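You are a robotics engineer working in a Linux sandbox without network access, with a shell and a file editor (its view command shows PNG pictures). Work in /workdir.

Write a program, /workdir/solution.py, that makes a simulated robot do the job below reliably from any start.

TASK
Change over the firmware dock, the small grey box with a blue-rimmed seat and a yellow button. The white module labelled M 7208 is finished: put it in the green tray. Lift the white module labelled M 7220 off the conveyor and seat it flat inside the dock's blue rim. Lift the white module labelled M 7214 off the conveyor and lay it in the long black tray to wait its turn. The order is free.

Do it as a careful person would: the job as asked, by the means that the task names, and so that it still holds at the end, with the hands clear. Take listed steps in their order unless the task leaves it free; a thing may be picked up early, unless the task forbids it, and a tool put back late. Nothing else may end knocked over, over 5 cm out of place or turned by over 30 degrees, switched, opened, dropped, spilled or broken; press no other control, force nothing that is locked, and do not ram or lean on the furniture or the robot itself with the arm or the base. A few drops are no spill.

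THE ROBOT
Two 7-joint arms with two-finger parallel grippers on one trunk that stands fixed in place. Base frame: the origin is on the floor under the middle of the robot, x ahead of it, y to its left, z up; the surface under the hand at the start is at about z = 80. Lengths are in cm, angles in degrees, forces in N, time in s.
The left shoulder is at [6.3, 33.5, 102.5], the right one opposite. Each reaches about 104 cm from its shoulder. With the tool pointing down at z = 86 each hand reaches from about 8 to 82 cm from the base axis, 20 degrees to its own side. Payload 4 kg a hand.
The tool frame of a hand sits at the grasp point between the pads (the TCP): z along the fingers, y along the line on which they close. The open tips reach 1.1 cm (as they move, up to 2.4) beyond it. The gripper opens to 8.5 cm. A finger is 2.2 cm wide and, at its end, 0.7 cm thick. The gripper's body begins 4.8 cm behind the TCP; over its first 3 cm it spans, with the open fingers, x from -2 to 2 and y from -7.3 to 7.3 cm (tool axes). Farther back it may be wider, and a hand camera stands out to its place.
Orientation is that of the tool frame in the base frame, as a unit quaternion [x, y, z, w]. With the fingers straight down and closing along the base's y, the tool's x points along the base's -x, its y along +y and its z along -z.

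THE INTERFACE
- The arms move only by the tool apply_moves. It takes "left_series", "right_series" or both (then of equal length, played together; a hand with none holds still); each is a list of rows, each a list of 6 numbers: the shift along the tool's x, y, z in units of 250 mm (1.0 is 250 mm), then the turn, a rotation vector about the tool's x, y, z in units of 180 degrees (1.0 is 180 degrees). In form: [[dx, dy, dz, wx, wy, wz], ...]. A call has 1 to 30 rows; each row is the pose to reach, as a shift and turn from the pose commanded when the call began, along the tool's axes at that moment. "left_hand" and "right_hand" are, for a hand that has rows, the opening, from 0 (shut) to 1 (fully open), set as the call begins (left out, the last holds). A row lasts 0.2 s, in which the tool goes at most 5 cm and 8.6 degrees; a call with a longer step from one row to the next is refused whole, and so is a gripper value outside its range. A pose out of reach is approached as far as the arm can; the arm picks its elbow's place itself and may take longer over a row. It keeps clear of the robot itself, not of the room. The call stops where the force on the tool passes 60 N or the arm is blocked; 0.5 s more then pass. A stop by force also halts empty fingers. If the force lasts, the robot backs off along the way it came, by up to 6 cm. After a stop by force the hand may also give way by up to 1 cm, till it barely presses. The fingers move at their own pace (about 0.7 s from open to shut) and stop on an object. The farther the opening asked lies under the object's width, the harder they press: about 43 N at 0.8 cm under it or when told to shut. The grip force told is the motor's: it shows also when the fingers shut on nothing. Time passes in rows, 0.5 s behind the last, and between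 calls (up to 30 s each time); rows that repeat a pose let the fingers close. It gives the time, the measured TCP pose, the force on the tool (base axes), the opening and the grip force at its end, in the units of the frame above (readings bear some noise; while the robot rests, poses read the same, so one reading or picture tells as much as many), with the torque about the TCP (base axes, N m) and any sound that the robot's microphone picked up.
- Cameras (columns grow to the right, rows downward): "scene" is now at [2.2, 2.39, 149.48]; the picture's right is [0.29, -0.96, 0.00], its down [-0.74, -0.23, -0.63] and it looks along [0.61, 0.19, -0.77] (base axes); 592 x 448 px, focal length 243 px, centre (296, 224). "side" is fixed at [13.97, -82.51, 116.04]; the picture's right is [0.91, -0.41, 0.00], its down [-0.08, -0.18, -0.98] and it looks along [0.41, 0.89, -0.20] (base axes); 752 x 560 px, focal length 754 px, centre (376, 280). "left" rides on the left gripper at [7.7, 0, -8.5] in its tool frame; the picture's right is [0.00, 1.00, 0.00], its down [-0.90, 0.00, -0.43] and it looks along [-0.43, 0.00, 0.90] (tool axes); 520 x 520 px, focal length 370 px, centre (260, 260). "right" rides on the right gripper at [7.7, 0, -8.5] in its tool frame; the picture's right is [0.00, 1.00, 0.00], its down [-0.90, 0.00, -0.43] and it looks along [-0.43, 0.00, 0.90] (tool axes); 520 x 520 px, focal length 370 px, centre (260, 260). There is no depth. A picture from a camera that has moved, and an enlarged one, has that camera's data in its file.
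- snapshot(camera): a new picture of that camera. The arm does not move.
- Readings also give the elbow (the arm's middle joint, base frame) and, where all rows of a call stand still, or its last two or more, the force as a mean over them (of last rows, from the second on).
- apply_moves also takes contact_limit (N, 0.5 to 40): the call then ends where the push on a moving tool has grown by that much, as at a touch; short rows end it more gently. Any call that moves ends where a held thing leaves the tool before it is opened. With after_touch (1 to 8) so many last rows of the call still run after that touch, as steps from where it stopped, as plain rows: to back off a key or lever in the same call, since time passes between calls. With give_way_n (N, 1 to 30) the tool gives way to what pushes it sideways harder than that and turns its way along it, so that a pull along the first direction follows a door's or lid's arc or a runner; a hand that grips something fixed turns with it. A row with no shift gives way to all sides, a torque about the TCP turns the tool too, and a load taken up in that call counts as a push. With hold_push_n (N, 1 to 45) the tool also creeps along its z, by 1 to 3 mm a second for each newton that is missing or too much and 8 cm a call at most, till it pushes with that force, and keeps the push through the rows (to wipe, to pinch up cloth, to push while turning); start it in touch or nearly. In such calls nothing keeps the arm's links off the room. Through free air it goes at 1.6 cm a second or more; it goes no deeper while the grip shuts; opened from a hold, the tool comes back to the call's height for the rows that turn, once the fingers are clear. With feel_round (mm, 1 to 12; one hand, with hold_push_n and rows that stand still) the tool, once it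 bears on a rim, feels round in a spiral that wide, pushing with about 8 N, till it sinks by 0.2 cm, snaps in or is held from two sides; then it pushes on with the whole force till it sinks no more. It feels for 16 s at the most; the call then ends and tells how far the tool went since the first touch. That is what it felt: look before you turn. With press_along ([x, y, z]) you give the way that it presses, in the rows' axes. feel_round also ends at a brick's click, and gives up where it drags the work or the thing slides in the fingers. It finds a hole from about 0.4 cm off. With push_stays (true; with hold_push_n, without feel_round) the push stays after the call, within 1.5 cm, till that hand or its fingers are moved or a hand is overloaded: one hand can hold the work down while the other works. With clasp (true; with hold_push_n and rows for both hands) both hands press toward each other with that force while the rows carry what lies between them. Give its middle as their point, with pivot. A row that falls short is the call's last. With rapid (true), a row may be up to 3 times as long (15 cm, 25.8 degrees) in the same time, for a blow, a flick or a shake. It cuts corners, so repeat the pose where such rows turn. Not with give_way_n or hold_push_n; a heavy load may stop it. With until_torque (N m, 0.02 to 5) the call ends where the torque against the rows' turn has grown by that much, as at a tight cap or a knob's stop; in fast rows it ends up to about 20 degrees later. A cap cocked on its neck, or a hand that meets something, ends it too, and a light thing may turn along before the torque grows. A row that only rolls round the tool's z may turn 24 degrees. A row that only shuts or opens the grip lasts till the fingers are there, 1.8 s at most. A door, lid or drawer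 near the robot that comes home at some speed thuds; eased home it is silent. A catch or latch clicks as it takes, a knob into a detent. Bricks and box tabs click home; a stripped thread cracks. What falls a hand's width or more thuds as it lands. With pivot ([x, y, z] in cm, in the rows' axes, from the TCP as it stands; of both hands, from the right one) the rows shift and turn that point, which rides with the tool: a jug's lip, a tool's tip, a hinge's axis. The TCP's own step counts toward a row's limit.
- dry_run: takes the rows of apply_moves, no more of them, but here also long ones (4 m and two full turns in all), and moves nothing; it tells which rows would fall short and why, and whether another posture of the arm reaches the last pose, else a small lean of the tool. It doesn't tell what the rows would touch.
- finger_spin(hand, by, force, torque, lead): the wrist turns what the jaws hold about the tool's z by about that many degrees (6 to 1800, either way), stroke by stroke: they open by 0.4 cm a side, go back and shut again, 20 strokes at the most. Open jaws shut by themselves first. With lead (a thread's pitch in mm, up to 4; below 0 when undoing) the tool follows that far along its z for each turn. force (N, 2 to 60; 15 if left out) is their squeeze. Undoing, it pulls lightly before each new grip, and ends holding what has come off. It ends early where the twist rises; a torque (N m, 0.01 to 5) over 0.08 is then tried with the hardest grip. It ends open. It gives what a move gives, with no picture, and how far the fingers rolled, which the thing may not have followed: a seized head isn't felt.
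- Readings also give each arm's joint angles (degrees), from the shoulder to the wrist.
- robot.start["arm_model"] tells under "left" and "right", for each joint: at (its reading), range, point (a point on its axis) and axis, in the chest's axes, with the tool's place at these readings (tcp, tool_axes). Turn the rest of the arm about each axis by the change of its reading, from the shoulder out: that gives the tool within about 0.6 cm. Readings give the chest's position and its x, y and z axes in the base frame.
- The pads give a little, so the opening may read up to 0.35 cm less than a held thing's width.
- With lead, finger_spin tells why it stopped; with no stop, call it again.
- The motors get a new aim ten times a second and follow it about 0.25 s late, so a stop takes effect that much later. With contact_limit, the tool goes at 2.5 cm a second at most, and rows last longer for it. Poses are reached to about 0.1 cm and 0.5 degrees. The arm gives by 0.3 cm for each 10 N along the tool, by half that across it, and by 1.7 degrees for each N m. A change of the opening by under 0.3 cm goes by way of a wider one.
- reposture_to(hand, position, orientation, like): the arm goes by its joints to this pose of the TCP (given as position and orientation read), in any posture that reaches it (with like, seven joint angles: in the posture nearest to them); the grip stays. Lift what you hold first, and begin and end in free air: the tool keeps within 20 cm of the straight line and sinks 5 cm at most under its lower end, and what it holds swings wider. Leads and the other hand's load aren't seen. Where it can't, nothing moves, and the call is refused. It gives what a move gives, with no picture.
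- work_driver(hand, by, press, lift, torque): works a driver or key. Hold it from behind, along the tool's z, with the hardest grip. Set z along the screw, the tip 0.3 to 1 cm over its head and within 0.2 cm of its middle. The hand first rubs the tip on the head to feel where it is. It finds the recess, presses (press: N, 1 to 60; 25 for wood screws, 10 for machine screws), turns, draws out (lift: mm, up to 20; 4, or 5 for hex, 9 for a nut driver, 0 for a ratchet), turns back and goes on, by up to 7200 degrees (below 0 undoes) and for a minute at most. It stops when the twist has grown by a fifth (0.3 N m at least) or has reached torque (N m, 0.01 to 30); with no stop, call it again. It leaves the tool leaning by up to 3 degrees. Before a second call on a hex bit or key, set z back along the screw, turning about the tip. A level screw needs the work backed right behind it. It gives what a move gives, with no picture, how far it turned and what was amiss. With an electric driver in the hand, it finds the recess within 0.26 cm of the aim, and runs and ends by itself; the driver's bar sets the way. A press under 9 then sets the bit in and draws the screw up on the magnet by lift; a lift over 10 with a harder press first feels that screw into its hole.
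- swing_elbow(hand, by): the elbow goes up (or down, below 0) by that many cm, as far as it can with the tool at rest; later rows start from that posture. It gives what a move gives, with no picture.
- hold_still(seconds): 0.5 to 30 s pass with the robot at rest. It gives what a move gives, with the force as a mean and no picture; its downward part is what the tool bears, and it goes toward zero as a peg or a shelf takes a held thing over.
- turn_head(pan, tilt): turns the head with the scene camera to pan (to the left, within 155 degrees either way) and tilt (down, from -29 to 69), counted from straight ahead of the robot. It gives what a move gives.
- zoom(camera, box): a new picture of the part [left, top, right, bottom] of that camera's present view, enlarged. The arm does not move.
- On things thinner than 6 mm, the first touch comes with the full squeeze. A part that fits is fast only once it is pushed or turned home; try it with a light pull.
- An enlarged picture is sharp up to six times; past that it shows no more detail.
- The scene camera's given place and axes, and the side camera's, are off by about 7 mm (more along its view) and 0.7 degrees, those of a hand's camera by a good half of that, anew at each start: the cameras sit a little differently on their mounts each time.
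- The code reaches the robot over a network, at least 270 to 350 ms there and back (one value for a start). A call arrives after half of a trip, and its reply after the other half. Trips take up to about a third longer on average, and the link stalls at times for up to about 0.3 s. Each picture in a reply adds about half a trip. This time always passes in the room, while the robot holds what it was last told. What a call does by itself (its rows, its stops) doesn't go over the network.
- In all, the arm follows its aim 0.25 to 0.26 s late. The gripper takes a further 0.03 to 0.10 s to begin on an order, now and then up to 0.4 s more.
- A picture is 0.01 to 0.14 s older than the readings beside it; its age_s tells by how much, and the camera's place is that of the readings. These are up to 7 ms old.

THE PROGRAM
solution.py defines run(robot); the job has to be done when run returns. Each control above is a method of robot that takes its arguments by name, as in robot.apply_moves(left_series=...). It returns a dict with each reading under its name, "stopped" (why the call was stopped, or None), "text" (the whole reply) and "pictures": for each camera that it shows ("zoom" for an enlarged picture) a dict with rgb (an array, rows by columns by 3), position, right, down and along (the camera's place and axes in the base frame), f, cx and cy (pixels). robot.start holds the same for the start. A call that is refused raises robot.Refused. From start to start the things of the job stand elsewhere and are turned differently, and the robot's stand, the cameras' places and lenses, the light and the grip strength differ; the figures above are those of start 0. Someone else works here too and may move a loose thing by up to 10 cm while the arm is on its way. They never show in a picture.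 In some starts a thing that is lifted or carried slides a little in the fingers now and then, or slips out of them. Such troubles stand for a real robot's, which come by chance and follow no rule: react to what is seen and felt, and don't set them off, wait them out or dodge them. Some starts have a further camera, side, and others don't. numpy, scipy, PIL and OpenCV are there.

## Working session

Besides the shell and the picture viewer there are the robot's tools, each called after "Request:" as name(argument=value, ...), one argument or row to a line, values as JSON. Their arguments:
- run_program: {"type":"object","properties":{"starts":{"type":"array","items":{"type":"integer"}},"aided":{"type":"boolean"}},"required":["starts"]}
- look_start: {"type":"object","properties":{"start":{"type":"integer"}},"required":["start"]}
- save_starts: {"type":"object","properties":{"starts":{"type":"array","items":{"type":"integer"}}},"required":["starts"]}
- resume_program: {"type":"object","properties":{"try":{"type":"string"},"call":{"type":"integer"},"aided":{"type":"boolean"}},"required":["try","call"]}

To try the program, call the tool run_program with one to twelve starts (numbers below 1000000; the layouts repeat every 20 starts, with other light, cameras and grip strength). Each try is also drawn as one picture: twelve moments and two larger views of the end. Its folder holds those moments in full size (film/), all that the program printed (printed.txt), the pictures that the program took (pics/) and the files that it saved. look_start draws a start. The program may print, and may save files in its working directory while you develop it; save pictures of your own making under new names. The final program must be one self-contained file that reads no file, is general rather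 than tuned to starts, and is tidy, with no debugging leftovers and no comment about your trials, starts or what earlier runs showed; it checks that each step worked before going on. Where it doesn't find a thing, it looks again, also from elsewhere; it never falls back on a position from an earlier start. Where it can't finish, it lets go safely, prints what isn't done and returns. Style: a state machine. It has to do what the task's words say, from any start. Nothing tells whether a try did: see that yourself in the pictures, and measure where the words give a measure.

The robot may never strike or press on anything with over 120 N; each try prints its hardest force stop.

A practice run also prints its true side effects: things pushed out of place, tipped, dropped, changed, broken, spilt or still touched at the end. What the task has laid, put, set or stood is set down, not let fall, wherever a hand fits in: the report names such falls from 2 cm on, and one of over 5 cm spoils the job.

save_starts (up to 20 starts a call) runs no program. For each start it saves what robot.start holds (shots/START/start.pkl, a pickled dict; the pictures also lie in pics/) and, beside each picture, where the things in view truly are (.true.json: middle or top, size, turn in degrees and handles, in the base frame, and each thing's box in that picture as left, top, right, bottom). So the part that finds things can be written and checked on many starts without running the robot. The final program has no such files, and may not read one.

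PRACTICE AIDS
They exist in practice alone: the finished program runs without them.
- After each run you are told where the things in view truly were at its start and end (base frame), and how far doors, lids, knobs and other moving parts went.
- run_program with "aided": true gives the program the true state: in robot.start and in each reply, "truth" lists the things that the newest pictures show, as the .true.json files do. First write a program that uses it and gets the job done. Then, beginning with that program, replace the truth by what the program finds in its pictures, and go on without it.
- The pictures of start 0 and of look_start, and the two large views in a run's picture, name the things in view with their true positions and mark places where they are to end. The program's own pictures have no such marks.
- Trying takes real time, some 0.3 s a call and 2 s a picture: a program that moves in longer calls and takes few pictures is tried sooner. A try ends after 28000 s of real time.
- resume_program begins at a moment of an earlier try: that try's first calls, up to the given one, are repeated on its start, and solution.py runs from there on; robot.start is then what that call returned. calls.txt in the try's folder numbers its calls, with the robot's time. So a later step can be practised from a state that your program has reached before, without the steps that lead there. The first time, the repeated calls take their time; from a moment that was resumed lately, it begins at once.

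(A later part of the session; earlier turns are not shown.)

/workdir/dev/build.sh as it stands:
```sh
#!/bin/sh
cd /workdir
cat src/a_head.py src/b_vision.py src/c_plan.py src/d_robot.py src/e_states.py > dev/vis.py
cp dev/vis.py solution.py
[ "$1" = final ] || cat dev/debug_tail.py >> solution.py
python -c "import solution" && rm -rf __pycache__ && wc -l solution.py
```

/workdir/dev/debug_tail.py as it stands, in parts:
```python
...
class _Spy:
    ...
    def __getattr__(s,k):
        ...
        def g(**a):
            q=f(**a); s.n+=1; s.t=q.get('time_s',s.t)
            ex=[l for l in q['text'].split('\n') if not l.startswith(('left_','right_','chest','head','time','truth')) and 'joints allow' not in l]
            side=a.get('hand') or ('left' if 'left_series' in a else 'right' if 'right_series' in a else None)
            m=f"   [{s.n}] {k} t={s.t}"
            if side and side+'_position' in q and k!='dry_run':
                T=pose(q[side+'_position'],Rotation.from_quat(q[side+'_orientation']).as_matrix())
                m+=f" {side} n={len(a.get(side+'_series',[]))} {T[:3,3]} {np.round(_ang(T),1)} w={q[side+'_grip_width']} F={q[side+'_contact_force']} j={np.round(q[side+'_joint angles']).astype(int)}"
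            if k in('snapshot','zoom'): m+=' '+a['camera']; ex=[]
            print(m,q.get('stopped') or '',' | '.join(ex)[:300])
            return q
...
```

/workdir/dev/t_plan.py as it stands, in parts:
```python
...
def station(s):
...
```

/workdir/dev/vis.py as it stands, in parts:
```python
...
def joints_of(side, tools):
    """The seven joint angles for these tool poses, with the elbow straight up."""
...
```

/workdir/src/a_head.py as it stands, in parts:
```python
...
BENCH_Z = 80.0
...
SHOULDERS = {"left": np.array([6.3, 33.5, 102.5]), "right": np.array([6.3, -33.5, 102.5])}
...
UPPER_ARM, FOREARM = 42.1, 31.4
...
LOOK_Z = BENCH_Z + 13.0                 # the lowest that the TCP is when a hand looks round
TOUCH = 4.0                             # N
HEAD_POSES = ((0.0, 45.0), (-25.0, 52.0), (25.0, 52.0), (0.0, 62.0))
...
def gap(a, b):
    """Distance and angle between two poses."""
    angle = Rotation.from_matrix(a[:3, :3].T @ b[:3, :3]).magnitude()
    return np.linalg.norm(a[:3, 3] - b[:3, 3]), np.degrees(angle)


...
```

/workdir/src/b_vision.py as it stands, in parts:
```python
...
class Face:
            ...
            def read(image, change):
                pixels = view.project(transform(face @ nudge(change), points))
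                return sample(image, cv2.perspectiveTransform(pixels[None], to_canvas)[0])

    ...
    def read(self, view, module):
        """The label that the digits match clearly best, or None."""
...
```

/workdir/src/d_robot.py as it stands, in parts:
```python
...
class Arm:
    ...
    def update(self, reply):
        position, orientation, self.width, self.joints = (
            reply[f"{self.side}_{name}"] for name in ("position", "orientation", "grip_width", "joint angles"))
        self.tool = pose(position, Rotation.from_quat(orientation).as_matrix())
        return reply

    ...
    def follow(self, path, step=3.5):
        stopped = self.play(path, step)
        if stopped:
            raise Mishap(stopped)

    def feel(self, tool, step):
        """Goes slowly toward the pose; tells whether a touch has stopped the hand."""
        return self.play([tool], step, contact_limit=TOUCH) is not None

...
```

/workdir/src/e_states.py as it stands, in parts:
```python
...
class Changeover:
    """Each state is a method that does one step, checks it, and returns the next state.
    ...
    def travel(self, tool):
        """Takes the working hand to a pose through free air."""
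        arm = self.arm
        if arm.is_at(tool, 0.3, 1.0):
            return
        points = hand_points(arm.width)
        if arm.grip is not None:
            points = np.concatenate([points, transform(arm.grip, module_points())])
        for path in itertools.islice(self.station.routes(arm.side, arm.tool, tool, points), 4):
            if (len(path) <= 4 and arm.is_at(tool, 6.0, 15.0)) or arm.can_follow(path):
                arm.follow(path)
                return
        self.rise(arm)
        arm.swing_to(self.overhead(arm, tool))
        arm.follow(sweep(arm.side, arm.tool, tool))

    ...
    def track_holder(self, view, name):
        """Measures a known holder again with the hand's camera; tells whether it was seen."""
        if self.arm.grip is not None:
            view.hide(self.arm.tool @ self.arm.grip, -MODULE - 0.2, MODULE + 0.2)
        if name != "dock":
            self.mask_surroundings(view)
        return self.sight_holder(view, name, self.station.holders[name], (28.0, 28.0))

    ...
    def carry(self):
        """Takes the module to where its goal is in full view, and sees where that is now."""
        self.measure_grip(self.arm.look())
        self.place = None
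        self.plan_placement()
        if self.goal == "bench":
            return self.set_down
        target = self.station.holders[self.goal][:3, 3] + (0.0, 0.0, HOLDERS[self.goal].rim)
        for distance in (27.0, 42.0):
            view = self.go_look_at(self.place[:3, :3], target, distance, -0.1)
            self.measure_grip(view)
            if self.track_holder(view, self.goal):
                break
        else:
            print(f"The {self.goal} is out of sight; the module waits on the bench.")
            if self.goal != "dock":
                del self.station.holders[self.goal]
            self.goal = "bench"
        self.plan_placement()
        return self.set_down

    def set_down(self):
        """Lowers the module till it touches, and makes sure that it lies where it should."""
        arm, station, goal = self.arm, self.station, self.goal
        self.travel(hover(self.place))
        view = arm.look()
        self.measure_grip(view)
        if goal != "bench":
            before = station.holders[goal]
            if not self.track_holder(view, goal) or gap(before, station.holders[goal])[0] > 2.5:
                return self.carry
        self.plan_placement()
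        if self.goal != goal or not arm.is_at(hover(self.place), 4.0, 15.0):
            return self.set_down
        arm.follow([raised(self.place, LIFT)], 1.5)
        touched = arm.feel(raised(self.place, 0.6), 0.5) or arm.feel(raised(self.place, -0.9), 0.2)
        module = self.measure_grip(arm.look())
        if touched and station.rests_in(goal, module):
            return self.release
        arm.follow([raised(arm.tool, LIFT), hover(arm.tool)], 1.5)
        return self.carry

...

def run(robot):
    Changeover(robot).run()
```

View /workdir/runs/004_start20/film.png

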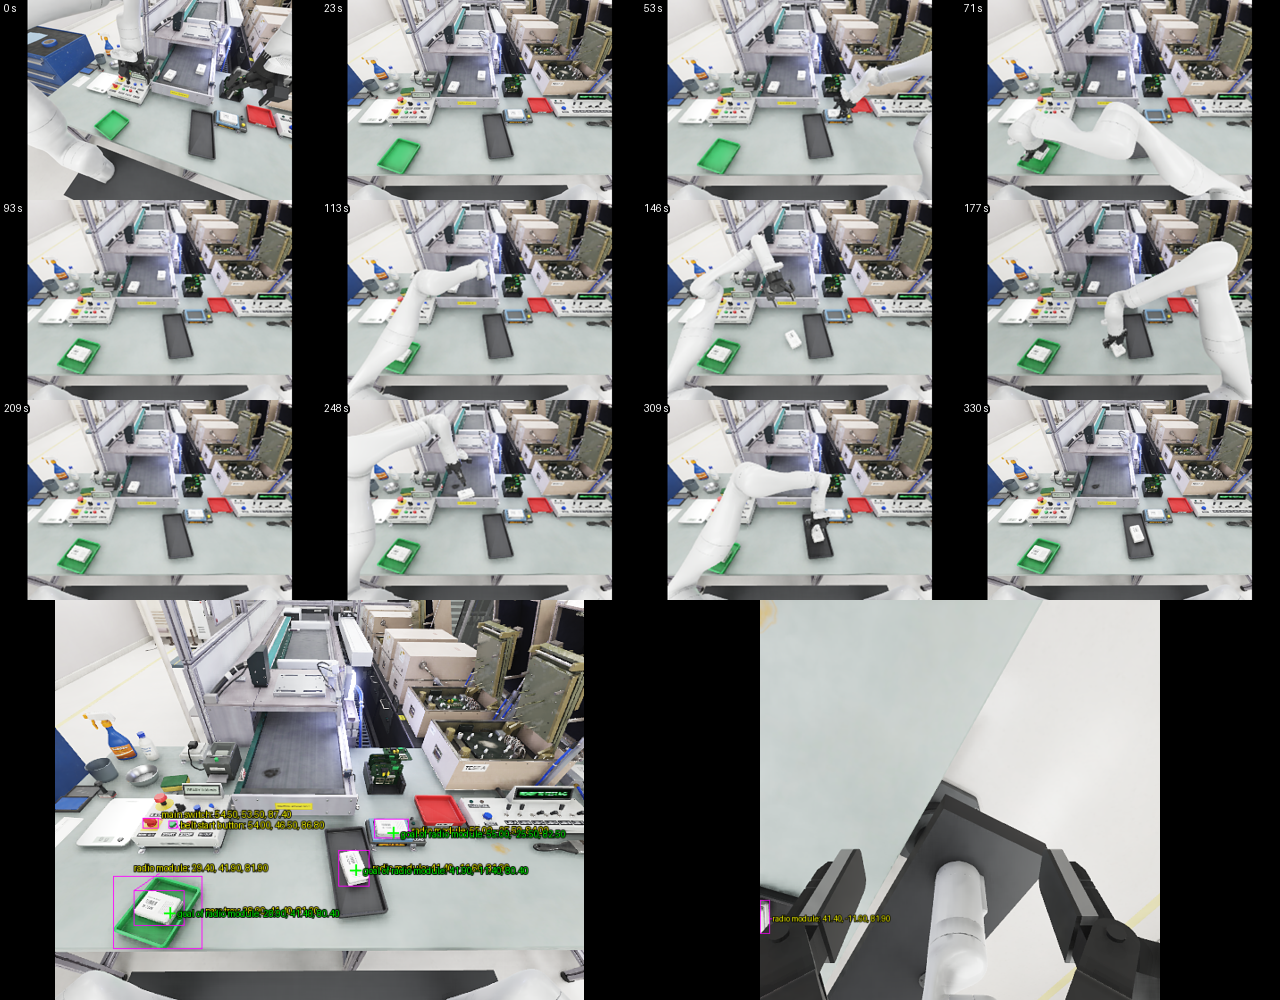

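```bash
cd /workdir; python - <<'E'
s=open('src/d_robot.py').read()
s=s.replace('''        position, orientation, self.width, self.joints = (
            reply[f"{self.side}_{name}"] for name in ("position", "orientation", "grip_width", "joint angles"))''','''        position, orientation, self.width, self.elbow = (
            reply[f"{self.side}_{name}"] for name in ("position", "orientation", "grip_width", "elbow"))''')
s=s.replace('''    def feel(self, tool, step):''','''    def cruise(self, path):
        """Follows a long path in legs, and between them keeps the elbow up over the bench."""
        for leg in np.array_split(path, int(np.ceil(len(path) / 14))):
            self.follow(leg)
            shoulder = np.radians(joints_of(self.side, self.tool)[1])
            slack = SHOULDERS[self.side][2] + UPPER_ARM * np.cos(shoulder) - self.elbow[2]
            if slack > 4.0 and self.elbow[2] < ELBOW_Z:
                self.update(self.robot.swing_elbow(hand=self.side, by=float(slack - 1.0)))

    def feel(self, tool, step):''')
open('src/d_robot.py','w').write(s)
s=open('src/e_states.py').read()
s=s.replace('''                arm.follow(path)
                return''','''                arm.cruise(path)
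                return''')
s=s.replace('''            if self.track_holder(view, self.goal):
                break''','''            if self.track_holder(view, self.goal) or self.goal == "dock":
                break''')
s=s.replace('''            if self.goal != "dock":
                del self.station.holders[self.goal]
''','''            del self.station.holders[self.goal]
''')
s=s.replace('''            if not self.track_holder(view, goal) or gap(before, station.holders[goal])[0] > 2.5:''','''            if self.track_holder(view, goal) and gap(before, station.holders[goal])[0] > 2.5:''')
open('src/e_states.py','w').write(s)
s=open('src/a_head.py').read()
s=s.replace('''TOUCH = 4.0 ''','''ELBOW_Z = BENCH_Z + 42.0                # an elbow that has sunk under this is raised
TOUCH = 4.0 ''')
open('src/a_head.py','w').write(s)
s=open('dev/debug_tail.py').read()
s=s.replace('''j={np.round(q[side+'_joint angles']).astype(int)}"''','''j={np.round(q[side+'_joint angles']).astype(int)} e={q[side+'_elbow'][2]:.0f}"''')
s=s.replace('''def run(robot):''','''_LOG=[]
def _keep(kind,**k):
    v=k.pop('view'); p=dict(v.picture); p['rgb']=cv2.imencode('.jpg',np.asarray(p['rgb'])[...,::-1],[cv2.IMWRITE_JPEG_QUALITY,97])[1]
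    _LOG.append(dict(kind=kind,picture=p,camera=v.camera,**k)); _pickle.dump(_LOG,open('views.pkl','wb'))
_th=Changeover.track_holder
def _track(self,view,name):
    _keep('holder',view=view,name=name,n=self.robot.n,tool=self.arm.tool,width=self.arm.width,grip=self.arm.grip,holders=dict(self.station.holders),modules=dict(self.station.modules))
    return _th(self,view,name)
Changeover.track_holder=_track
def run(robot):''')
s=s.replace("print(m,q.get('stopped') or '',' | '.join(ex)[:300])","print(m,' | '.join(ex)[:200])")
open('dev/debug_tail.py','w').write(s)
E
dev/build.sh
```

```text
1505 solution.py
```

Request:
run_program(
  starts=[40,22,29,34],
)

```text
start 40: the program ran to its end; ended at 404 s after 243 calls; force stops 0; side effects: none; picture: runs/005_start40/film.png
truly, at the start (base frame, cm): radio module middle [55.0, -25.5, 84.0], turned -90.0 degrees; green pass tray top [28.9, 41.4, 80.4], turned 74.0 degrees; radio module middle [89.9, -3.0, 91.5], turned -4.0 degrees; firmware dock seat top [55.0, -25.5, 82.5], turned -90.0 degrees; radio module middle [74.5, 18.0, 91.5], turned -11.0 degrees; black parts tray top [41.9, -11.4, 80.4], turned -174.0 degrees; belt direction switch middle [52.8, 35.0, 88.6], turned to -25.0 degrees (shut -25.0, open 25.0); shuttle switch middle [60.3, 35.0, 88.6], turned to -25.0 degrees (shut -25.0, open 25.0); belt stop button middle [54.0, 41.0, 86.8], slid to -0.0 (shut 0.0, open 0.4); reset button middle [61.2, 41.0, 86.8], slid to -0.0 (shut 0.0, open 0.4); parts tray middle [41.9, -11.4, 81.1], turned -174.0 degrees; belt start button middle [54.0, 46.5, 86.8], slid to -0.0 (shut 0.0, open 0.4); pass tray middle [28.9, 41.4, 81.2], turned 74.0 degrees; belt speed dial middle [61.2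, 46.5, 87.2], turned to 90.0 degrees (shut 0.0, open 180.0)
truly, at the end (base frame, cm): radio module middle [28.7, 41.8, 81.9], turned -105.0 degrees; green pass tray top [28.9, 41.4, 80.4], turned 74.0 degrees; radio module middle [55.1, -22.0, 84.7], turned -92.0 degrees; firmware dock seat top [55.0, -25.5, 82.5], turned -90.0 degrees; radio module middle [41.4, -11.3, 81.9], turned -165.0 degrees; black parts tray top [41.9, -11.4, 80.4], turned -174.0 degrees; pass tray middle [28.9, 41.4, 81.2], turned 74.0 degrees; main switch middle [54.5, 53.5, 87.4], turned to 90.0 degrees (shut 0.0, open 90.0); kitchen scale tare button middle [51.4, 64.5, 81.9], slid to -0.0 (shut 0.0, open 0.2); belt start button middle [54.0, 46.5, 86.8], slid to -0.0 (shut 0.0, open 0.4)
truly, parts that move: belt direction switch turns from -25 (shut) to 25 (open) degrees: -25 at the start, -25 to -25 on the way, -25 at the end; shuttle switch turns from -25 (shut) to 25 (open) degrees: -25 at the start, -25 to -25 on the way, -25 at the end; belt stop button slides from 0 (shut) to 4 (open) mm: -0 at the start, -0 to -0 on the way, -0 at the end; reset button slides from 0 (shut) to 4 (open) mm: -0 at the start, -0 to -0 on the way, -0 at the end; belt start button slides from 0 (shut) to 4 (open) mm: -0 at the start, -0 to -0 on the way, -0 at the end; belt speed dial turns from 0 (shut) to 180 (open) degrees: 90 at the start, 90 to 90 on the way, 90 at the end; main switch turns from 0 (shut) to 90 (open) degrees: 90 at the start, 90 to 90 on the way, 90 at the end; kitchen scale tare button slides from 0 (shut) to 2 (open) mm: -0 at the start, -0 to -0 on the way, -0 at the end
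-0.9] j=[ 34  50 -20  65   2  72 115] e=129 
   [233] apply_moves t=382.6 left n=6 [ 41.69 -11.26  84.65] [-164.9   -0.3   14.8] w=6.19 F=[-0.2, 0.2, -0.4] j=[ 35  53 -20  66   3  70 116] e=128 
   [234] apply_moves t=384.8 left n=9 [ 41.66 -11.19  83.9 ] [-164.9    0.1   15.1] w=6.19 F=[0.3, 0.5, 1.1] j=[ 35  53 -20  67   3  69 116] e=128 stopped in row 7 (left hand): the force on the tool changed by as much as was asked; the commanded pose now lies on the row's line, as far along as the tool got
   [235] snapshot t=384.8 left 
      face fit (41.45 -11.29 83.46 yaw -164.8 tilt 0.4) match 0.97 
   find_again (41.45 -11.29 81.91 yaw -164.8 tilt 0.4) expected (41.41 -11.25 81.85 yaw -164.9 tilt 0.2) 0.4s
== release 7214 black tray
   [236] apply_moves t=387.0 left n=1 [ 41.66 -11.2   83.9 ] [-164.9    0.1   15.1] w=7.71 F=[0.8, -0.5, 0.9] j=[ 35  53 -20  67   3  69 116] e=128 
   [237] apply_moves t=389.4 left n=8 [ 43.12 -10.87  93.75] [-164.8   -0.1   15. ] w=7.71 F=[0.0, -0.6, -0.6] j=[ 34  49 -21  56   2  84 115] e=130 
== verify 7214 black tray
   [238] snapshot t=389.4 left 
      face fit (41.41 -11.32 83.45 yaw -164.9 tilt 1.5) match 0.96 
      face fit (41.41 -11.32 83.44 yaw -164.8 tilt 0.0) match 0.96 flat
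   sight_modules {'7214': '(41.41 -11.32 81.90 yaw -164.8 tilt 0.0)'} 1.0s
      fit_holder black tray guess (42.31 -11.11 0.00 yaw 8.5 tilt 0.0) -> (41.96 -11.50 0.00 yaw 7.4 tilt 0.0) 56.5 0.32
   sight_holder black tray False (41.51 -11.19 0.00 yaw 5.5 tilt 0.0) 0.6s
M 7214 lies in the black tray.
== choose 7214 black tray
== final_check 7214 black tray
   [239] apply_moves t=393.3 left n=5 [ 43.02 -10.88 107.98] [-164.7   -0.    14.8] w=7.71 F=[-0.4, -0.4, -0.7] j=[ 37  48 -22  32   2 108 112] e=131 
   [240] reposture_to t=400.2 left n=0 [ 21.98  61.99 112.01] [60.9  0.  -0. ] w=7.71 F=[0.3, -0.5, -0.5] j=[-55   2   7  91   0  87   1] e=144 
   [241] snapshot t=400.2 scene 
   [242] zoom t=400.2 scene 
      face fit (28.92 43.32 83.50 yaw -105.3 tilt 2.4) match 0.97 
      face fit (28.92 43.29 83.46 yaw -105.8 tilt 0.3) match 0.94 flat
   sight_modules {'7208': '(28.75 41.72 81.90 yaw -105.5 tilt 0.0)'} 1.6s
   [243] zoom t=400.2 scene 
      face fit (41.74 -10.38 83.41 yaw -164.4 tilt 2.2) match 0.96 
      face fit (41.69 -10.38 83.46 yaw -165.1 tilt 0.1) match 0.95 flat
   sight_modules {'7214': '(41.41 -11.32 81.90 yaw -164.8 tilt 0.0)'} 0.7s
== finish 7214 black tray
Not done: M 7220 is not in the dock, as it took too many tries.

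start 22: the program ran to its end; ended at 368 s after 205 calls; force stops 0; side effects: none; picture: runs/005_start22/film.png
truly, at the start (base frame, cm): radio module middle [60.0, -20.5, 84.0], turned -90.0 degrees; green pass tray top [42.2, 48.4, 80.4], turned -78.0 degrees; radio module middle [96.1, 14.6, 91.5], turned 139.0 degrees; firmware dock seat top [60.0, -20.5, 82.5], turned -90.0 degrees; radio module middle [75.3, 3.9, 91.5], turned 76.0 degrees; black parts tray top [54.1, 16.2, 80.4], turned -117.0 degrees; belt direction switch middle [57.8, 40.0, 88.6], turned to -25.0 degrees (shut -25.0, open 25.0); belt stop button middle [59.0, 46.0, 86.8], slid to -0.0 (shut 0.0, open 0.4); shuttle switch middle [65.3, 40.0, 88.6], turned to -25.0 degrees (shut -25.0, open 25.0); pass tray middle [42.2, 48.4, 81.2], turned -78.0 degrees; belt start button middle [59.0, 51.5, 86.8], slid to -0.0 (shut 0.0, open 0.4); reset button middle [66.2, 46.0, 86.8], slid to -0.0 (shut 0.0, open 0.4); parts tray middle [54.1, 16.2, 81.1], turned -117.0 degrees; belt speed dial middle [66.2, 51.5, 87.2], turned to 90.0 degrees (shut 0.0, open 180.0); main switch middle [59.5, 58.5, 87.4], turned to 90.0 degrees (shut 0.0, open 90.0); emergency stop button middle [68.5, 58.5, 88.9], slid to 0.0 (shut 0.0, open 0.8)
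truly, at the end (base frame, cm): radio module middle [41.8, 48.7, 81.9], turned 103.0 degrees; green pass tray top [42.2, 48.4, 80.4], turned -78.0 degrees; radio module middle [60.1, -20.6, 84.0], turned -90.0 degrees; firmware dock seat top [60.0, -20.5, 82.5], turned -90.0 degrees; radio module middle [54.5, 15.7, 81.9], turned 74.0 degrees; black parts tray top [54.1, 16.2, 80.4], turned -117.0 degrees; pass tray middle [42.2, 48.4, 81.2], turned -78.0 degrees; main switch middle [59.5, 58.5, 87.4], turned to 90.0 degrees (shut 0.0, open 90.0)
truly, parts that move: belt direction switch turns from -25 (shut) to 25 (open) degrees: -25 at the start, -25 to -25 on the way, -25 at the end; belt stop button slides from 0 (shut) to 4 (open) mm: -0 at the start, -0 to -0 on the way, -0 at the end; shuttle switch turns from -25 (shut) to 25 (open) degrees: -25 at the start, -25 to -25 on the way, -25 at the end; belt start button slides from 0 (shut) to 4 (open) mm: -0 at the start, -0 to -0 on the way, -0 at the end; reset button slides from 0 (shut) to 4 (open) mm: -0 at the start, -0 to -0 on the way, -0 at the end; belt speed dial turns from 0 (shut) to 180 (open) degrees: 90 at the start, 90 to 90 on the way, 90 at the end; main switch turns from 0 (shut) to 90 (open) degrees: 90 at the start, 90 to 90 on the way, 90 at the end; emergency stop button slides from 0 (shut) to 8 (open) mm: 0 at the start, 0 to 0 on the way, 0 at the end
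0.00 yaw -116.8 tilt 0.0) -> (54.03 16.95 0.00 yaw -116.6 tilt 0.0) 42.0 0.8
   sight_holder black tray True (54.03 16.95 0.00 yaw -116.6 tilt 0.0) 0.6s
   plan_placement black tray module (55.45 19.78 81.90 yaw 73.4 tilt 0.0) tool [74.  1. 45.] 0.0s
== set_down 7214 black tray
   [195] dry_run t=343.4 every row is in reach
   [196] apply_moves t=347.4 right n=4 [54.17 14.28 92.37] [73.6  0.9 44.8] w=6.23 F=[0.1, -0.4, -0.6] j=[ 13  43 -30  92 -32  17  72] e=133 
   [197] snapshot t=347.4 right 
      face fit (54.46 15.61 91.69 yaw 73.2 tilt 0.2) match 0.94 
   find_again (54.46 15.61 90.14 yaw 73.2 tilt 0.2) expected (54.53 15.62 90.12 yaw 73.1 tilt 0.2) 0.3s
      fit_holder black tray guess (64.59 21.95 0.00 yaw 156.4 tilt 0.0) -> (64.37 20.27 0.00 yaw 153.1 tilt 0.0) 20.5 0.93
   sight_holder black tray True (64.37 20.27 0.00 yaw 153.1 tilt 0.0) 0.6s
== abandon 7214 black tray
   [198] apply_moves t=353.6 right n=25 [54.1  14.4  84.16] [73.7  0.9 44.9] w=6.23 F=[0.0, 0.2, 0.8] j=[ 10  54 -38  95 -30   6  78] e=127 stopped in row 19 (right hand): the force on the tool changed by as much as was asked; the commanded pose now lies on the row's line, as far along as the tool got
   [199] apply_moves t=354.8 right n=1 [54.1  14.4  84.15] [73.6  0.9 45. ] w=7.74 F=[-0.4, 0.7, 0.2] j=[ 10  54 -38  95 -30   6  78] e=127 
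   [200] apply_moves t=357.3 right n=8 [52.95 10.19 92.34] [73.6  0.7 45. ] w=7.74 F=[0.1, 0.4, -0.3] j=[  4  42 -38  99 -31  15  74] e=134 
== choose 7214 black tray
== final_check 7214 black tray
   [201] apply_moves t=359.5 right n=6 [ 53.02  10.11 108.  ] [73.7  0.8 44.9] w=7.74 F=[0.7, 0.4, -0.3] j=[  9  27 -29  86 -26  39  58] e=140 
   [202] reposture_to t=363.8 right n=0 [ 21.96 -62.   111.99] [-61.   0.  -0.] w=7.74 F=[0.0, -0.5, 0.0] j=[-54   2   8  91   0  87   1] e=144 
   [203] snapshot t=363.8 scene 
   [204] zoom t=363.8 scene 
      face fit (41.20 49.22 84.12 yaw 103.1 tilt 0.2) match 0.95 
      face fit (42.50 46.40 83.16 yaw -74.7 tilt 0.7) match 0.70 
      face fit (41.58 49.73 83.46 yaw 103.0 tilt 0.1) match 0.95 flat
   sight_modules {'7208': '(41.70 48.69 81.90 yaw 102.4 tilt 0.0)'} 1.9s
   [205] zoom t=363.8 scene 
      face fit (59.46 -20.36 87.31 yaw -89.3 tilt 0.4) match 0.96 
      face fit (61.01 -20.98 85.57 yaw -89.9 tilt 0.2) match 0.93 flat
   sight_modules {'7220': '(60.05 -20.60 84.00 yaw -89.9 tilt 0.0)'} 1.2s
== finish 7220 black tray
Not done: M 7214 is not in the black tray, as it took too many tries.

start 29: the program ran to its end; ended at 244 s after 112 calls; force stops 0; side effects: none; picture: runs/005_start29/film.png
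truly, at the start (base frame, cm): radio module middle [55.0, -25.5, 84.0], turned -90.0 degrees; green pass tray top [40.2, 21.4, 80.4], turned 109.0 degrees; radio module middle [87.3, -2.9, 91.5], turned 79.0 degrees; firmware dock seat top [55.0, -25.5, 82.5], turned -90.0 degrees; radio module middle [80.9, 16.1, 91.5], turned -124.0 degrees; black parts tray top [35.1, -12.4, 80.4], turned 122.0 degrees; belt direction switch middle [52.8, 35.0, 88.6], turned to -25.0 degrees (shut -25.0, open 25.0); pass tray middle [40.2, 21.4, 81.2], turned 109.0 degrees; shuttle switch middle [60.3, 35.0, 88.6], turned to -25.0 degrees (shut -25.0, open 25.0); belt stop button middle [54.0, 41.0, 86.8], slid to -0.0 (shut 0.0, open 0.4); parts tray middle [35.1, -12.4, 81.1], turned 122.0 degrees; reset button middle [61.2, 41.0, 86.8], slid to -0.0 (shut 0.0, open 0.4); belt start button middle [54.0, 46.5, 86.8], slid to -0.0 (shut 0.0, open 0.4); belt speed dial middle [61.2, 46.5, 87.2], turned to 90.0 degrees (shut 0.0, open 180.0); main switch middle [54.5, 53.5, 87.4], turned to 90.0 degrees (shut 0.0, open 90.0); firmware button middle [53.5, -34.5, 83.3], slid to -0.0 (shut 0.0, open 0.4)
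truly, at the end (base frame, cm): radio module middle [39.8, 21.8, 81.9], turned -71.0 degrees; green pass tray top [40.2, 21.4, 80.4], turned 109.0 degrees; radio module middle [54.9, -25.6, 84.0], turned -90.0 degrees; firmware dock seat top [55.0, -25.5, 82.5], turned -90.0 degrees; radio module middle [35.3, -11.8, 81.9], turned -58.0 degrees; black parts tray top [35.1, -12.4, 80.4], turned 122.0 degrees; main switch middle [54.5, 53.5, 87.4], turned to 90.0 degrees (shut 0.0, open 90.0); belt start button middle [54.0, 46.5, 86.8], slid to -0.0 (shut 0.0, open 0.4)
truly, parts that move: belt direction switch turns from -25 (shut) to 25 (open) degrees: -25 at the start, -25 to -25 on the way, -25 at the end; shuttle switch turns from -25 (shut) to 25 (open) degrees: -25 at the start, -25 to -25 on the way, -25 at the end; belt stop button slides from 0 (shut) to 4 (open) mm: -0 at the start, -0 to -0 on the way, -0 at the end; reset button slides from 0 (shut) to 4 (open) mm: -0 at the start, -0 to -0 on the way, -0 at the end; belt start button slides from 0 (shut) to 4 (open) mm: -0 at the start, -0 to -0 on the way, -0 at the end; belt speed dial turns from 0 (shut) to 180 (open) degrees: 90 at the start, 90 to 90 on the way, 90 at the end; main switch turns from 0 (shut) to 90 (open) degrees: 90 at the start, 90 to 90 on the way, 90 at the end; firmware button slides from 0 (shut) to 4 (open) mm: -0 at the start, -0 to -0 on the way, -0 at the end
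54 141] e=129 stopped in row 3 (right hand): the force on the tool changed by as much as was asked; the commanded pose now lies on the row's line, as far along as the tool got
   [103] snapshot t=221.8 right 
      face fit (35.30 -11.82 83.61 yaw -58.0 tilt 0.2) match 0.95 
   find_again (35.31 -11.82 82.06 yaw -58.0 tilt 0.2) expected (35.30 -11.82 82.07 yaw -57.9 tilt 0.2) 0.3s
== release 7214 black tray
   [104] apply_moves t=224.0 right n=1 [ 36.19 -13.1   83.38] [121.7  -0.1  52.7] w=7.69 F=[-0.2, 0.2, -0.3] j=[-21  52 -29 109 -28  55 141] e=129 
   [105] apply_moves t=226.7 right n=8 [ 38.69 -17.23  90.91] [121.7  -0.2  52.6] w=7.69 F=[-0.5, 0.7, 0.5] j=[-26  44 -29 102 -26  70 136] e=133 
== verify 7214 black tray
   [106] snapshot t=226.7 right 
      face fit (35.33 -11.77 83.46 yaw -58.1 tilt 1.0) match 0.95 
      face fit (35.33 -11.77 83.46 yaw -58.2 tilt 0.0) match 0.95 flat
   sight_modules {'7214': '(35.33 -11.77 81.90 yaw -58.2 tilt 0.0)'} 0.9s
      fit_holder black tray guess (34.61 -10.94 0.00 yaw -57.8 tilt 0.0) -> (34.69 -12.28 0.00 yaw -57.9 tilt 0.0) 42.5 0.92
   sight_holder black tray True (34.69 -12.28 0.00 yaw -57.9 tilt 0.0) 0.6s
M 7214 lies in the black tray.
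== choose 7214 black tray
== final_check 7214 black tray
   [107] apply_moves t=231.1 right n=6 [ 38.93 -17.49 108.11] [121.7  -0.2  52.6] w=7.69 F=[0.3, 0.8, -1.0] j=[-28  29 -32  90 -30  93 124] e=140 
   [108] reposture_to t=238.4 right n=0 [ 22.06 -61.99 111.96] [-60.9   0.   -0. ] w=7.69 F=[-1.0, -0.1, -0.7] j=[-57   2   5  91   0  87   1] e=145 
   [109] snapshot t=238.4 scene 
   [110] zoom t=238.4 scene 
      face fit (37.75 22.83 84.78 yaw -70.5 tilt 2.7) match 0.96 
      face fit (38.66 26.05 101.34 yaw -80.2 tilt 28.5) match 0.70 
      face fit (38.46 23.25 83.46 yaw -71.6 tilt 0.1) match 0.94 flat
   sight_modules {'7208': '(39.92 21.81 81.90 yaw -70.7 tilt 0.0)'} 1.3s
   [111] zoom t=238.4 scene 
      face fit (33.46 -10.89 83.93 yaw -58.2 tilt 1.5) match 0.96 
      face fit (32.42 -8.00 82.20 yaw 122.5 tilt 1.7) match 0.66 
      face fit (33.68 -10.97 83.45 yaw -58.2 tilt 0.0) match 0.96 flat
   sight_modules {'7214': '(35.33 -11.77 81.90 yaw -58.2 tilt 0.0)'} 1.4s
   [112] zoom t=238.4 scene 
      face fit (52.89 -24.52 86.11 yaw -90.0 tilt 2.1) match 0.97 
      face fit (53.34 -24.74 85.55 yaw -90.3 tilt 0.1) match 0.96 flat
   sight_modules {'7220': '(54.97 -25.61 84.00 yaw -89.9 tilt 0.0)'} 1.7s
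== finish 7220 black tray
The changeover is done.

start 34: the program ran to its end; ended at 254 s after 113 calls; force stops 0; side effects: none; picture: runs/005_start34/film.png
truly, at the start (base frame, cm): radio module middle [50.0, -30.5, 84.0], turned -90.0 degrees; green pass tray top [28.7, 25.2, 80.4], turned 67.0 degrees; radio module middle [69.2, -9.7, 91.5], turned 177.0 degrees; firmware dock seat top [50.0, -30.5, 82.5], turned -90.0 degrees; radio module middle [74.7, 2.1, 91.5], turned 103.0 degrees; black parts tray top [37.6, 3.9, 80.4], turned 12.0 degrees; belt direction switch middle [47.8, 30.0, 88.6], turned to -25.0 degrees (shut -25.0, open 25.0); shuttle switch middle [55.3, 30.0, 88.6], turned to -25.0 degrees (shut -25.0, open 25.0); belt stop button middle [49.0, 36.0, 86.8], slid to -0.0 (shut 0.0, open 0.4); reset button middle [56.2, 36.0, 86.8], slid to -0.0 (shut 0.0, open 0.4); belt start button middle [49.0, 41.5, 86.8], slid to -0.0 (shut 0.0, open 0.4); pass tray middle [28.7, 25.2, 81.2], turned 67.0 degrees; parts tray middle [37.6, 3.9, 81.1], turned 12.0 degrees; belt speed dial middle [56.2, 41.5, 87.2], turned to 90.0 degrees (shut 0.0, open 180.0); firmware button middle [48.5, -39.5, 83.3], slid to -0.0 (shut 0.0, open 0.4); main switch middle [49.5, 48.5, 87.4], turned to 90.0 degrees (shut 0.0, open 90.0)
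truly, at the end (base frame, cm): radio module middle [28.2, 25.3, 81.9], turned -23.0 degrees; green pass tray top [28.7, 25.2, 80.4], turned 67.0 degrees; radio module middle [50.0, -30.5, 84.0], turned -89.0 degrees; firmware dock seat top [50.0, -30.5, 82.5], turned -90.0 degrees; radio module middle [34.5, 3.0, 81.9], turned 12.0 degrees; black parts tray top [37.6, 3.9, 80.4], turned 12.0 degrees; main switch middle [49.5, 48.5, 87.4], turned to 90.0 degrees (shut 0.0, open 90.0); test button middle [54.0, -65.0, 85.8], slid to -0.0 (shut 0.0, open 0.4); belt start button middle [49.0, 41.5, 86.8], slid to -0.0 (shut 0.0, open 0.4); lid a lever middle [56.2, -72.5, 87.6], turned to 25.0 degrees (shut -25.0, open 25.0); lid b lever middle [56.2, -77.2, 87.6], turned to 25.0 degrees (shut -25.0, open 25.0); lid c lever middle [53.8, -81.9, 87.6], turned to -25.0 degrees (shut -25.0, open 25.0)
truly, parts that move: belt direction switch turns from -25 (shut) to 25 (open) degrees: -25 at the start, -25 to -25 on the way, -25 at the end; shuttle switch turns from -25 (shut) to 25 (open) degrees: -25 at the start, -25 to -25 on the way, -25 at the end; belt stop button slides from 0 (shut) to 4 (open) mm: -0 at the start, -0 to -0 on the way, -0 at the end; reset button slides from 0 (shut) to 4 (open) mm: -0 at the start, -0 to -0 on the way, -0 at the end; belt start button slides from 0 (shut) to 4 (open) mm: -0 at the start, -0 to -0 on the way, -0 at the end; belt speed dial turns from 0 (shut) to 180 (open) degrees: 90 at the start, 90 to 90 on the way, 90 at the end; firmware button slides from 0 (shut) to 4 (open) mm: -0 at the start, -0 to -0 on the way, -0 at the end; main switch turns from 0 (shut) to 90 (open) degrees: 90 at the start, 90 to 90 on the way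, 90 at the end
left hand): the force on the tool changed by as much as was asked; the commanded pose now lies on the row's line, as far along as the tool got
   [104] snapshot t=233.5 left 
      face fit (34.45 2.93 83.59 yaw 11.7 tilt 0.4) match 0.92 
   find_again (34.45 2.92 82.04 yaw 11.7 tilt 0.4) expected (34.44 2.89 82.04 yaw 11.8 tilt 0.2) 0.2s
== release 7214 black tray
   [105] apply_moves t=235.6 left n=1 [35.52  3.21 83.23] [-168.1   -1.4   49.7] w=7.7 F=[0.8, -0.3, -0.1] j=[ 13  61 -24  75 -11  85 139] e=123 
   [106] apply_moves t=238.2 left n=8 [40.08  3.96 91.04] [-167.9   -1.5   49.9] w=7.7 F=[0.9, -0.2, 0.6] j=[ 12  59 -26  62 -11 100 135] e=124 
== verify 7214 black tray
   [107] snapshot t=238.2 left 
      face fit (34.46 2.95 83.45 yaw 11.7 tilt 2.1) match 0.97 
      face fit (34.47 2.95 83.45 yaw 11.8 tilt 0.0) match 0.97 flat
   sight_modules {'7214': '(34.47 2.95 81.90 yaw 11.8 tilt 0.0)'} 1.1s
      fit_holder black tray guess (36.59 3.70 0.00 yaw 12.0 tilt 0.0) -> (37.42 3.48 0.00 yaw 12.0 tilt 0.0) 35.5 0.69
   sight_holder black tray True (37.42 3.48 0.00 yaw 12.0 tilt 0.0) 0.6s
M 7214 lies in the black tray.
== choose 7214 black tray
== final_check 7214 black tray
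   [108] apply_moves t=243.2 left n=6 [ 40.09   4.   107.45] [-167.4   -1.4   49.7] w=7.7 F=[0.1, -0.2, 0.5] j=[  6  56 -55  48  -1 117 112] e=127 left hand out of reach, approached as far as the arm can: row 6 (row 6: joint 6 at its end (1 is at the shoulder); short by 0.5 cm and 0.0 degrees)
   [109] reposture_to t=249.9 left n=0 [ 21.97  62.01 111.99] [61.1  0.  -0. ] w=7.7 F=[-0.1, -0.6, -0.1] j=[-57   2   4  91   0  87   0] e=145 
   [110] snapshot t=249.9 scene 
   [111] zoom t=249.9 scene 
      face fit (27.75 25.65 85.02 yaw -22.6 tilt 1.6) match 0.97 
      face fit (23.79 25.87 85.76 yaw 154.6 tilt 9.6) match 0.72 
      face fit (28.38 26.25 83.46 yaw -22.9 tilt 0.1) match 0.95 flat
   sight_modules {'7208': '(28.06 25.29 81.90 yaw -23.0 tilt 0.0)'} 1.1s
   [112] zoom t=249.9 scene 
      face fit (34.51 3.46 84.39 yaw 12.3 tilt 0.7) match 0.97 
      face fit (34.99 3.51 83.46 yaw 12.1 tilt 0.2) match 0.95 flat
   sight_modules {'7214': '(34.47 2.95 81.90 yaw 11.8 tilt 0.0)'} 0.9s
   [113] zoom t=249.9 scene 
      face fit (50.06 -29.95 87.11 yaw -89.4 tilt 1.0) match 0.98 
      face fit (51.21 -30.72 85.56 yaw -89.7 tilt 0.2) match 0.95 flat
   sight_modules {'7220': '(50.01 -30.42 84.00 yaw -89.8 tilt 0.0)'} 1.5s
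== finish 7220 black tray
The changeover is done.
```

```bash
cd /workdir; ls runs/005_start40 runs/005_start40/pics | head -20; grep -v -E "face fit|dry_run.*every row|snapshot" runs/005_start40/printed.txt | sed -n '/M 7208 lies/,$p' | cut -c1-210 | head -90
```

```text
runs/005_start40:
calls.txt
film
film.png
mount_0.pkl
mount_1.pkl
pics
printed.txt
solution.py
views.pkl

runs/005_start40/pics:
000_left.json
000_left.png
000_right.json
000_right.png
000_scene.json
000_scene.png
000_side.json
000_side.png
M 7208 lies in the green tray.
== choose 7208 green tray
   make_plan 7220->dock left cost 5.0 at [89.87 -1.88 93.46] [-5.  0. 52.] w 7.7 skew 0 0.7s
== approach 7220 green tray
   [33] apply_moves t=83.4 right n=5 [ 27.81  38.37 108.07] [74.9  0.4 25.9] w=7.73 F=[0.6, -0.7, 0.7] j=[ 69  46 -11  37   8  71  -1] e=132 
   [34] reposture_to t=90.0 right n=0 [ 21.99 -62.01 111.97] [-61.2   0.   -0. ] w=7.73 F=[-0.5, -0.8, -0.2] j=[-51   2  11  91   0  87   1] e=145 
   [36] apply_moves t=93.6 left n=10 [ 42.34  41.43 108.43] [39.6 -0.3 16.4] w=8.54 F=[-0.1, -0.7, 0.8] j=[-24  -1 -18 103   9  64 -36] e=144 
   [37] apply_moves t=96.6 left n=11 [ 64.9   18.99 104.57] [16.4  0.4 35.2] w=8.54 F=[-0.6, -0.1, 0.1] j=[  7  26 -26  87  47  52 -69] e=140 
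   [38] apply_moves t=99.4 left n=10 [ 84.91  -1.39 101.23] [-4.8  0.1 51.9] w=8.54 F=[-0.2, -0.6, 0.2] j=[ 22  54 -23  52  64  40 -61] e=127 
   sight_modules {'7220': '(90.09 -2.98 91.50 yaw -4.5 tilt 0.0)'} 1.6s
   make_plan 7220->dock left cost 4.2 at [88.61 -2.87 93.46] [-4.  0. 52.] w 7.7 skew 0 0.9s
== grasp 7220 green tray
   [40] apply_moves t=103.7 left n=1 [ 83.96  -2.46 101.22] [-4.4 -0.  52. ] w=8.54 F=[0.9, 0.1, 0.3] j=[ 24  54 -22  53  65  41 -64] e=128 
   [41] apply_moves t=104.9 left n=1 [ 83.96  -2.46 101.2 ] [-4.5  0.  51.8] w=7.71 F=[-0.3, -0.2, -0.2] j=[ 24  54 -22  53  65  41 -64] e=128 
   [42] apply_moves t=106.5 left n=4 [88.57 -3.   96.98] [-4.4 -0.  52.2] w=7.71 F=[0.7, -0.3, 0.8] j=[ 24  63 -22  41  63  40 -58] e=122 
   [43] apply_moves t=109.0 left n=8 [88.82 -2.85 93.29] [-4.4  0.1 52.3] w=7.71 F=[0.2, 0.8, 0.3] j=[ 24  65 -19  43  65  36 -62] e=121 
   find_again (89.98 -2.98 91.53 yaw -4.4 tilt 0.4) expected (90.09 -2.98 91.50 yaw -4.5 tilt 0.0) 0.2s
   [45] apply_moves t=111.1 left n=1 [88.82 -2.88 93.37] [-4.5  0.  52.3] w=6.19 F=[-0.9, -0.4, 0.5] j=[ 24  64 -19  44  65  36 -62] e=121 
   [46] apply_moves t=113.6 left n=8 [ 83.76  -2.49 101.07] [-4.4 -0.4 51.8] w=6.19 F=[0.0, 0.1, -0.9] j=[ 23  53 -22  54  65  40 -64] e=128 
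== carry 7220 dock
   find_again (84.97 -2.57 99.19 yaw -4.3 tilt 0.5) expected (85.23 -2.62 99.11 yaw -4.4 tilt 0.5) 0.2s
   plan_placement dock module (55.03 -25.64 84.00 yaw -90.1 tilt 0.0) tool [-90.  -0.  52.] 0.0s
   [49] apply_moves t=117.6 left n=10 [ 66.65  -5.57 103.11] [-56.   -0.1  51.8] w=6.19 F=[1.1, -0.2, -0.7] j=[-13  52 -68  84  54  25  -7] e=129 
   [50] apply_moves t=120.5 left n=10 [55.1  -8.12 92.93] [-90.2   0.1  52.2] w=6.19 F=[-0.3, 0.0, 0.1] j=[-17  77 -87  88  52  40  32] e=112 
   [51] swing_elbow t=125.5 left n=0 [55.06 -8.16 92.91] [-90.2   0.1  52. ] w=6.19 F=[-0.2, -1.0, -1.6] j=[  6  45 -22  89 -54  42 111] e=132 
   find_again (55.16 -9.30 91.06 yaw -90.1 tilt 0.1) expected (55.08 -9.38 91.04 yaw -90.1 tilt 0.2) 0.2s
      fit_holder dock guess (55.03 -25.64 0.00 yaw -90.1 tilt 0.0) -> (55.12 -25.93 0.00 yaw -90.2 tilt 0.0) 27.0 1.0
   sight_holder dock True (55.12 -25.93 0.00 yaw -90.2 tilt 0.0) 0.1s
   plan_placement dock module (55.12 -25.93 84.00 yaw -90.2 tilt 0.0) tool [-90.   0.  52.] 0.0s
== set_down 7220 dock
   [54] apply_moves t=128.5 left n=4 [ 55.14 -19.98  93.65] [-90.1   0.1  51.9] w=6.19 F=[0.0, -0.2, -0.8] j=[ 20  50 -18  77 -52  39  99] e=130 
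   find_again (55.19 -21.10 91.78 yaw -90.1 tilt 0.2) expected (55.25 -21.12 91.80 yaw -90.0 tilt 0.2) 0.3s
      fit_holder dock guess (55.12 -25.93 0.00 yaw -90.2 tilt 0.0) -> (55.02 -28.36 0.00 yaw -87.6 tilt 0.0) 8.5 0.12
   sight_holder dock False (55.12 -25.93 0.00 yaw -90.2 tilt 0.0) 0.1s
   plan_placement dock module (55.12 -25.93 84.00 yaw -90.2 tilt 0.0) tool [-90.   0.  52.] 0.0s
   [56] apply_moves t=131.3 left n=5 [ 55.09 -24.72  89.19] [-90.4   0.5  52.4] w=6.19 F=[0.2, 0.0, -0.4] j=[ 24  56 -20  72 -53  34 100] e=126 
   [57] apply_moves t=133.3 left n=6 [ 54.93 -24.91  86.91] [-90.4   0.4  52.4] w=6.19 F=[-0.2, 0.1, 3.0] j=[ 24  58 -20  73 -55  33 103] e=125 
   [58] apply_moves t=134.9 left n=10 [ 54.94 -24.89  86.78] [-90.3   0.3  52.4] w=6.19 F=[-0.4, 0.0, -0.4] j=[ 24  58 -20  73 -55  33 103] e=125 stopped in row 4 (left hand): the force on the tool changed by a
   find_again (55.04 -26.04 84.86 yaw -90.5 tilt 1.7) expected (55.00 -26.03 84.92 yaw -90.3 tilt 0.3) 0.3s
   [60] apply_moves t=138.1 left n=8 [ 54.87 -20.08  94.6 ] [-90.4   0.2  52. ] w=6.19 F=[0.3, -0.3, -0.1] j=[ 21  48 -18  77 -52  39  98] e=131 
== carry 7220 dock
   find_again (54.94 -21.26 92.71 yaw -90.5 tilt 1.3) expected (54.96 -21.22 92.68 yaw -90.6 tilt 1.4) 0.3s
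   plan_placement dock module (55.12 -25.93 84.00 yaw -90.2 tilt 0.0) tool [-90.   0.  51.] 0.0s
   [63] apply_moves t=141.1 left n=4 [54.92 -8.53 92.79] [-89.6   0.4  50.6] w=6.19 F=[-1.5, -0.3, -2.4] j=[  8  45 -20  89 -54  41 110] e=133 
   find_again (55.09 -9.56 90.90 yaw -89.8 tilt 0.3) expected (55.01 -9.66 90.88 yaw -89.8 tilt 0.1) 0.3s
      fit_holder dock guess (55.12 -25.93 0.00 yaw -90.2 tilt 0.0) -> (55.07 -25.88 0.00 yaw -89.9 tilt 0.0) 27.0 1.0
   sight_holder dock True (55.07 -25.88 0.00 yaw -89.9 tilt 0.0) 0.1s
   plan_placement dock module (55.07 -25.88 84.00 yaw -89.9 tilt 0.0) tool [-90.   0.  51.] 0.0s
== set_down 7220 dock
   [66] apply_moves t=144.2 left n=4 [ 55.   -20.25  93.8 ] [-89.8   0.3  50.9] w=6.19 F=[-0.5, -0.5, -1.9] j=[ 22  49 -16  77 -52  39  97] e=130 
   find_again (55.04 -21.32 91.81 yaw -90.0 tilt 0.4) expected (55.17 -21.29 91.92 yaw -89.9 tilt 0.1) 0.4s
      fit_holder dock guess (55.07 -25.88 0.00 yaw -89.9 tilt 0.0) -> (55.07 -28.14 0.00 yaw -92.6 tilt 0.0) 7.5 0.07
   sight_holder dock False (55.07 -25.88 0.00 yaw -89.9 tilt 0.0) 0.1s
   plan_placement dock module (55.07 -25.88 84.00 yaw -89.9 tilt 0.0) tool [-90.   0.  51.] 0.0s
   [68] apply_moves t=147.0 left n=5 [ 54.97 -24.74  89.58] [-90.    0.8  50.3] w=6.19 F=[-0.4, -0.8, -0.7] j=[ 27  55 -16  72 -52  35  96] e=127 
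   [69] apply_moves t=149.4 left n=6 [ 54.97 -24.89  86.91] [-89.6   0.2  50.9] w=6.19 F=[-0.4, -0.6, 0.9] j=[ 25  58 -19  72 -54  32 100] e=125 stopped in row 6 (left hand): the force on the tool changed by as
   find_again (55.05 -25.99 85.00 yaw -89.8 tilt 0.5) expected (55.01 -25.96 84.92 yaw -89.8 tilt 0.5) 0.3s
   [71] apply_moves t=152.6 left n=8 [ 54.94 -20.17  94.68] [-89.6   0.2  50.6] w=6.19 F=[-1.3, 0.3, -1.5] j=[ 22  48 -17  76 -50  39  94] e=131 
== carry 7220 dock
   find_again (55.07 -21.28 92.77 yaw -89.8 tilt 0.2) expected (55.02 -21.26 92.76 yaw -89.8 tilt 0.3) 0.2s
   plan_placement dock module (55.07 -25.88 84.00 yaw -89.9 tilt 0.0) tool [-90.   0.  51.] 0.0s
   [74] apply_moves t=155.5 left n=4 [54.77 -8.5  93.07] [-89.5   0.3  50.6] w=6.19 F=[0.1, 0.0, -1.0] j=[  7  44 -21  89 -54  41 109] e=133 
   find_again (54.91 -9.60 91.13 yaw -89.7 tilt 0.1) expected (54.91 -9.61 91.16 yaw -89.6 tilt 0.1) 0.2s
      fit_holder dock guess (55.07 -25.88 0.00 yaw -89.9 tilt 0.0) -> (55.17 -25.87 0.00 yaw -90.4 tilt 0.0) 26.5 1.0
   sight_holder dock True (55.17 -25.87 0.00 yaw -90.4 tilt 0.0) 0.1s
   plan_placement dock module (55.17 -25.87 84.00 yaw -90.4 tilt 0.0) tool [-90.   0.  51.] 0.0s
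== set_down 7220 dock
   [77] apply_moves t=158.4 left n=4 [ 55.15 -20.22  93.58] [-90.1   0.3  50.5] w=6.19 F=[0.2, 0.4, -0.8] j=[ 22  49 -17  76 -51  39  96] e=130 
   find_again (55.15 -21.31 91.65 yaw -90.3 tilt 0.2) expected (55.27 -21.32 91.64 yaw -90.3 tilt 0.2) 0.3s
      fit_holder dock guess (55.17 -25.87 0.00 yaw -90.4 tilt 0.0) -> (55.15 -28.14 0.00 yaw -93.2 tilt 0.0) 8.5 0.06
   sight_holder dock False (55.17 -25.87 0.00 yaw -90.4 tilt 0.0) 0.1s
   plan_placement dock module (55.17 -25.87 84.00 yaw -90.4 tilt 0.0) tool [-90.   0.  50.] 0.0s
   [79] apply_moves t=161.1 left n=5 [ 55.1  -24.71  89.35] [-90.2   0.3  50.6] w=6.19 F=[-0.3, -0.6, -1.5] j=[ 26  56 -17  71 -51  36  96] e=126 
   [80] apply_moves t=163.1 left n=6 [ 55.25 -24.7   86.73] [-90.2   0.7  50.7] w=6.19 F=[0.1, 1.2, 0.8] j=[ 25  58 -19  72 -52  33 100] e=125 
   [81] apply_moves t=164.6 left n=9 [ 55.22 -24.66  86.63] [-90.2   0.6  50.6] w=6.19 F=[-0.9, 1.8, -0.3] j=[ 25  58 -19  72 -52  33  99] e=125 stopped in row 4 (left hand): the force on the tool changed by as
   find_again (55.31 -25.78 84.77 yaw -90.5 tilt 0.3) expected (55.23 -25.76 84.70 yaw -90.4 tilt 0.2) 0.3s
   [83] apply_moves t=167.8 left n=8 [ 55.28 -20.12  94.61] [-90.3   0.8  50.5] w=6.19 F=[0.1, 0.7, -1.5] j=[ 21  48 -18  76 -49  39  95] e=130 
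== carry 7220 dock
   find_again (55.37 -21.24 92.66 yaw -90.3 tilt 0.4) expected (55.37 -21.24 92.74 yaw -90.6 tilt 0.5) 0.2s
   plan_placement dock module (55.17 -25.87 84.00 yaw -90.4 tilt 0.0) tool [-90.   0.  50.] 0.0s
   [86] apply_moves t=170.6 left n=4 [55.12 -8.46 93.16] [-90.1   0.3  50.5] w=6.19 F=[0.1, 0.3, -1.6] j=[  7  45 -21  88 -52  42 108] e=133 
   find_again (55.24 -9.58 91.24 yaw -90.3 tilt 0.2) expected (55.20 -9.58 91.21 yaw -90.2 tilt 0.0) 0.3s
      fit_holder dock guess (55.17 -25.87 0.00 yaw -90.4 tilt 0.0) -> (55.08 -25.92 0.00 yaw -89.9 tilt 0.0) 26.5 1.0
   sight_holder dock True (55.08 -25.92 0.00 yaw -89.9 tilt 0.0) 0.1s
   plan_placement dock module (55.08 -25.92 84.00 yaw -89.9 tilt 0.0) tool [-90.   0.  51.] 0.0s
== set_down 7220 dock
   [89] apply_moves t=173.7 left n=4 [ 54.84 -20.24  93.66] [-89.8   0.3  50.5] w=6.19 F=[-0.5, 0.4, -1.2] j=[ 22  49 -18  77 -51  38  96] e=130 
   find_again (54.82 -21.31 91.70 yaw -90.0 tilt 0.2) expected (54.97 -21.36 91.74 yaw -89.9 tilt 0.2) 0.3s
      fit_holder dock guess (55.08 -25.92 0.00 yaw -89.9 tilt 0.0) -> (55.06 -28.14 0.00 yaw -92.7 tilt 0.0) 8.0 0.06
   sight_holder dock False (55.08 -25.92 0.00 yaw -89.9 tilt 0.0) 0.1s
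```

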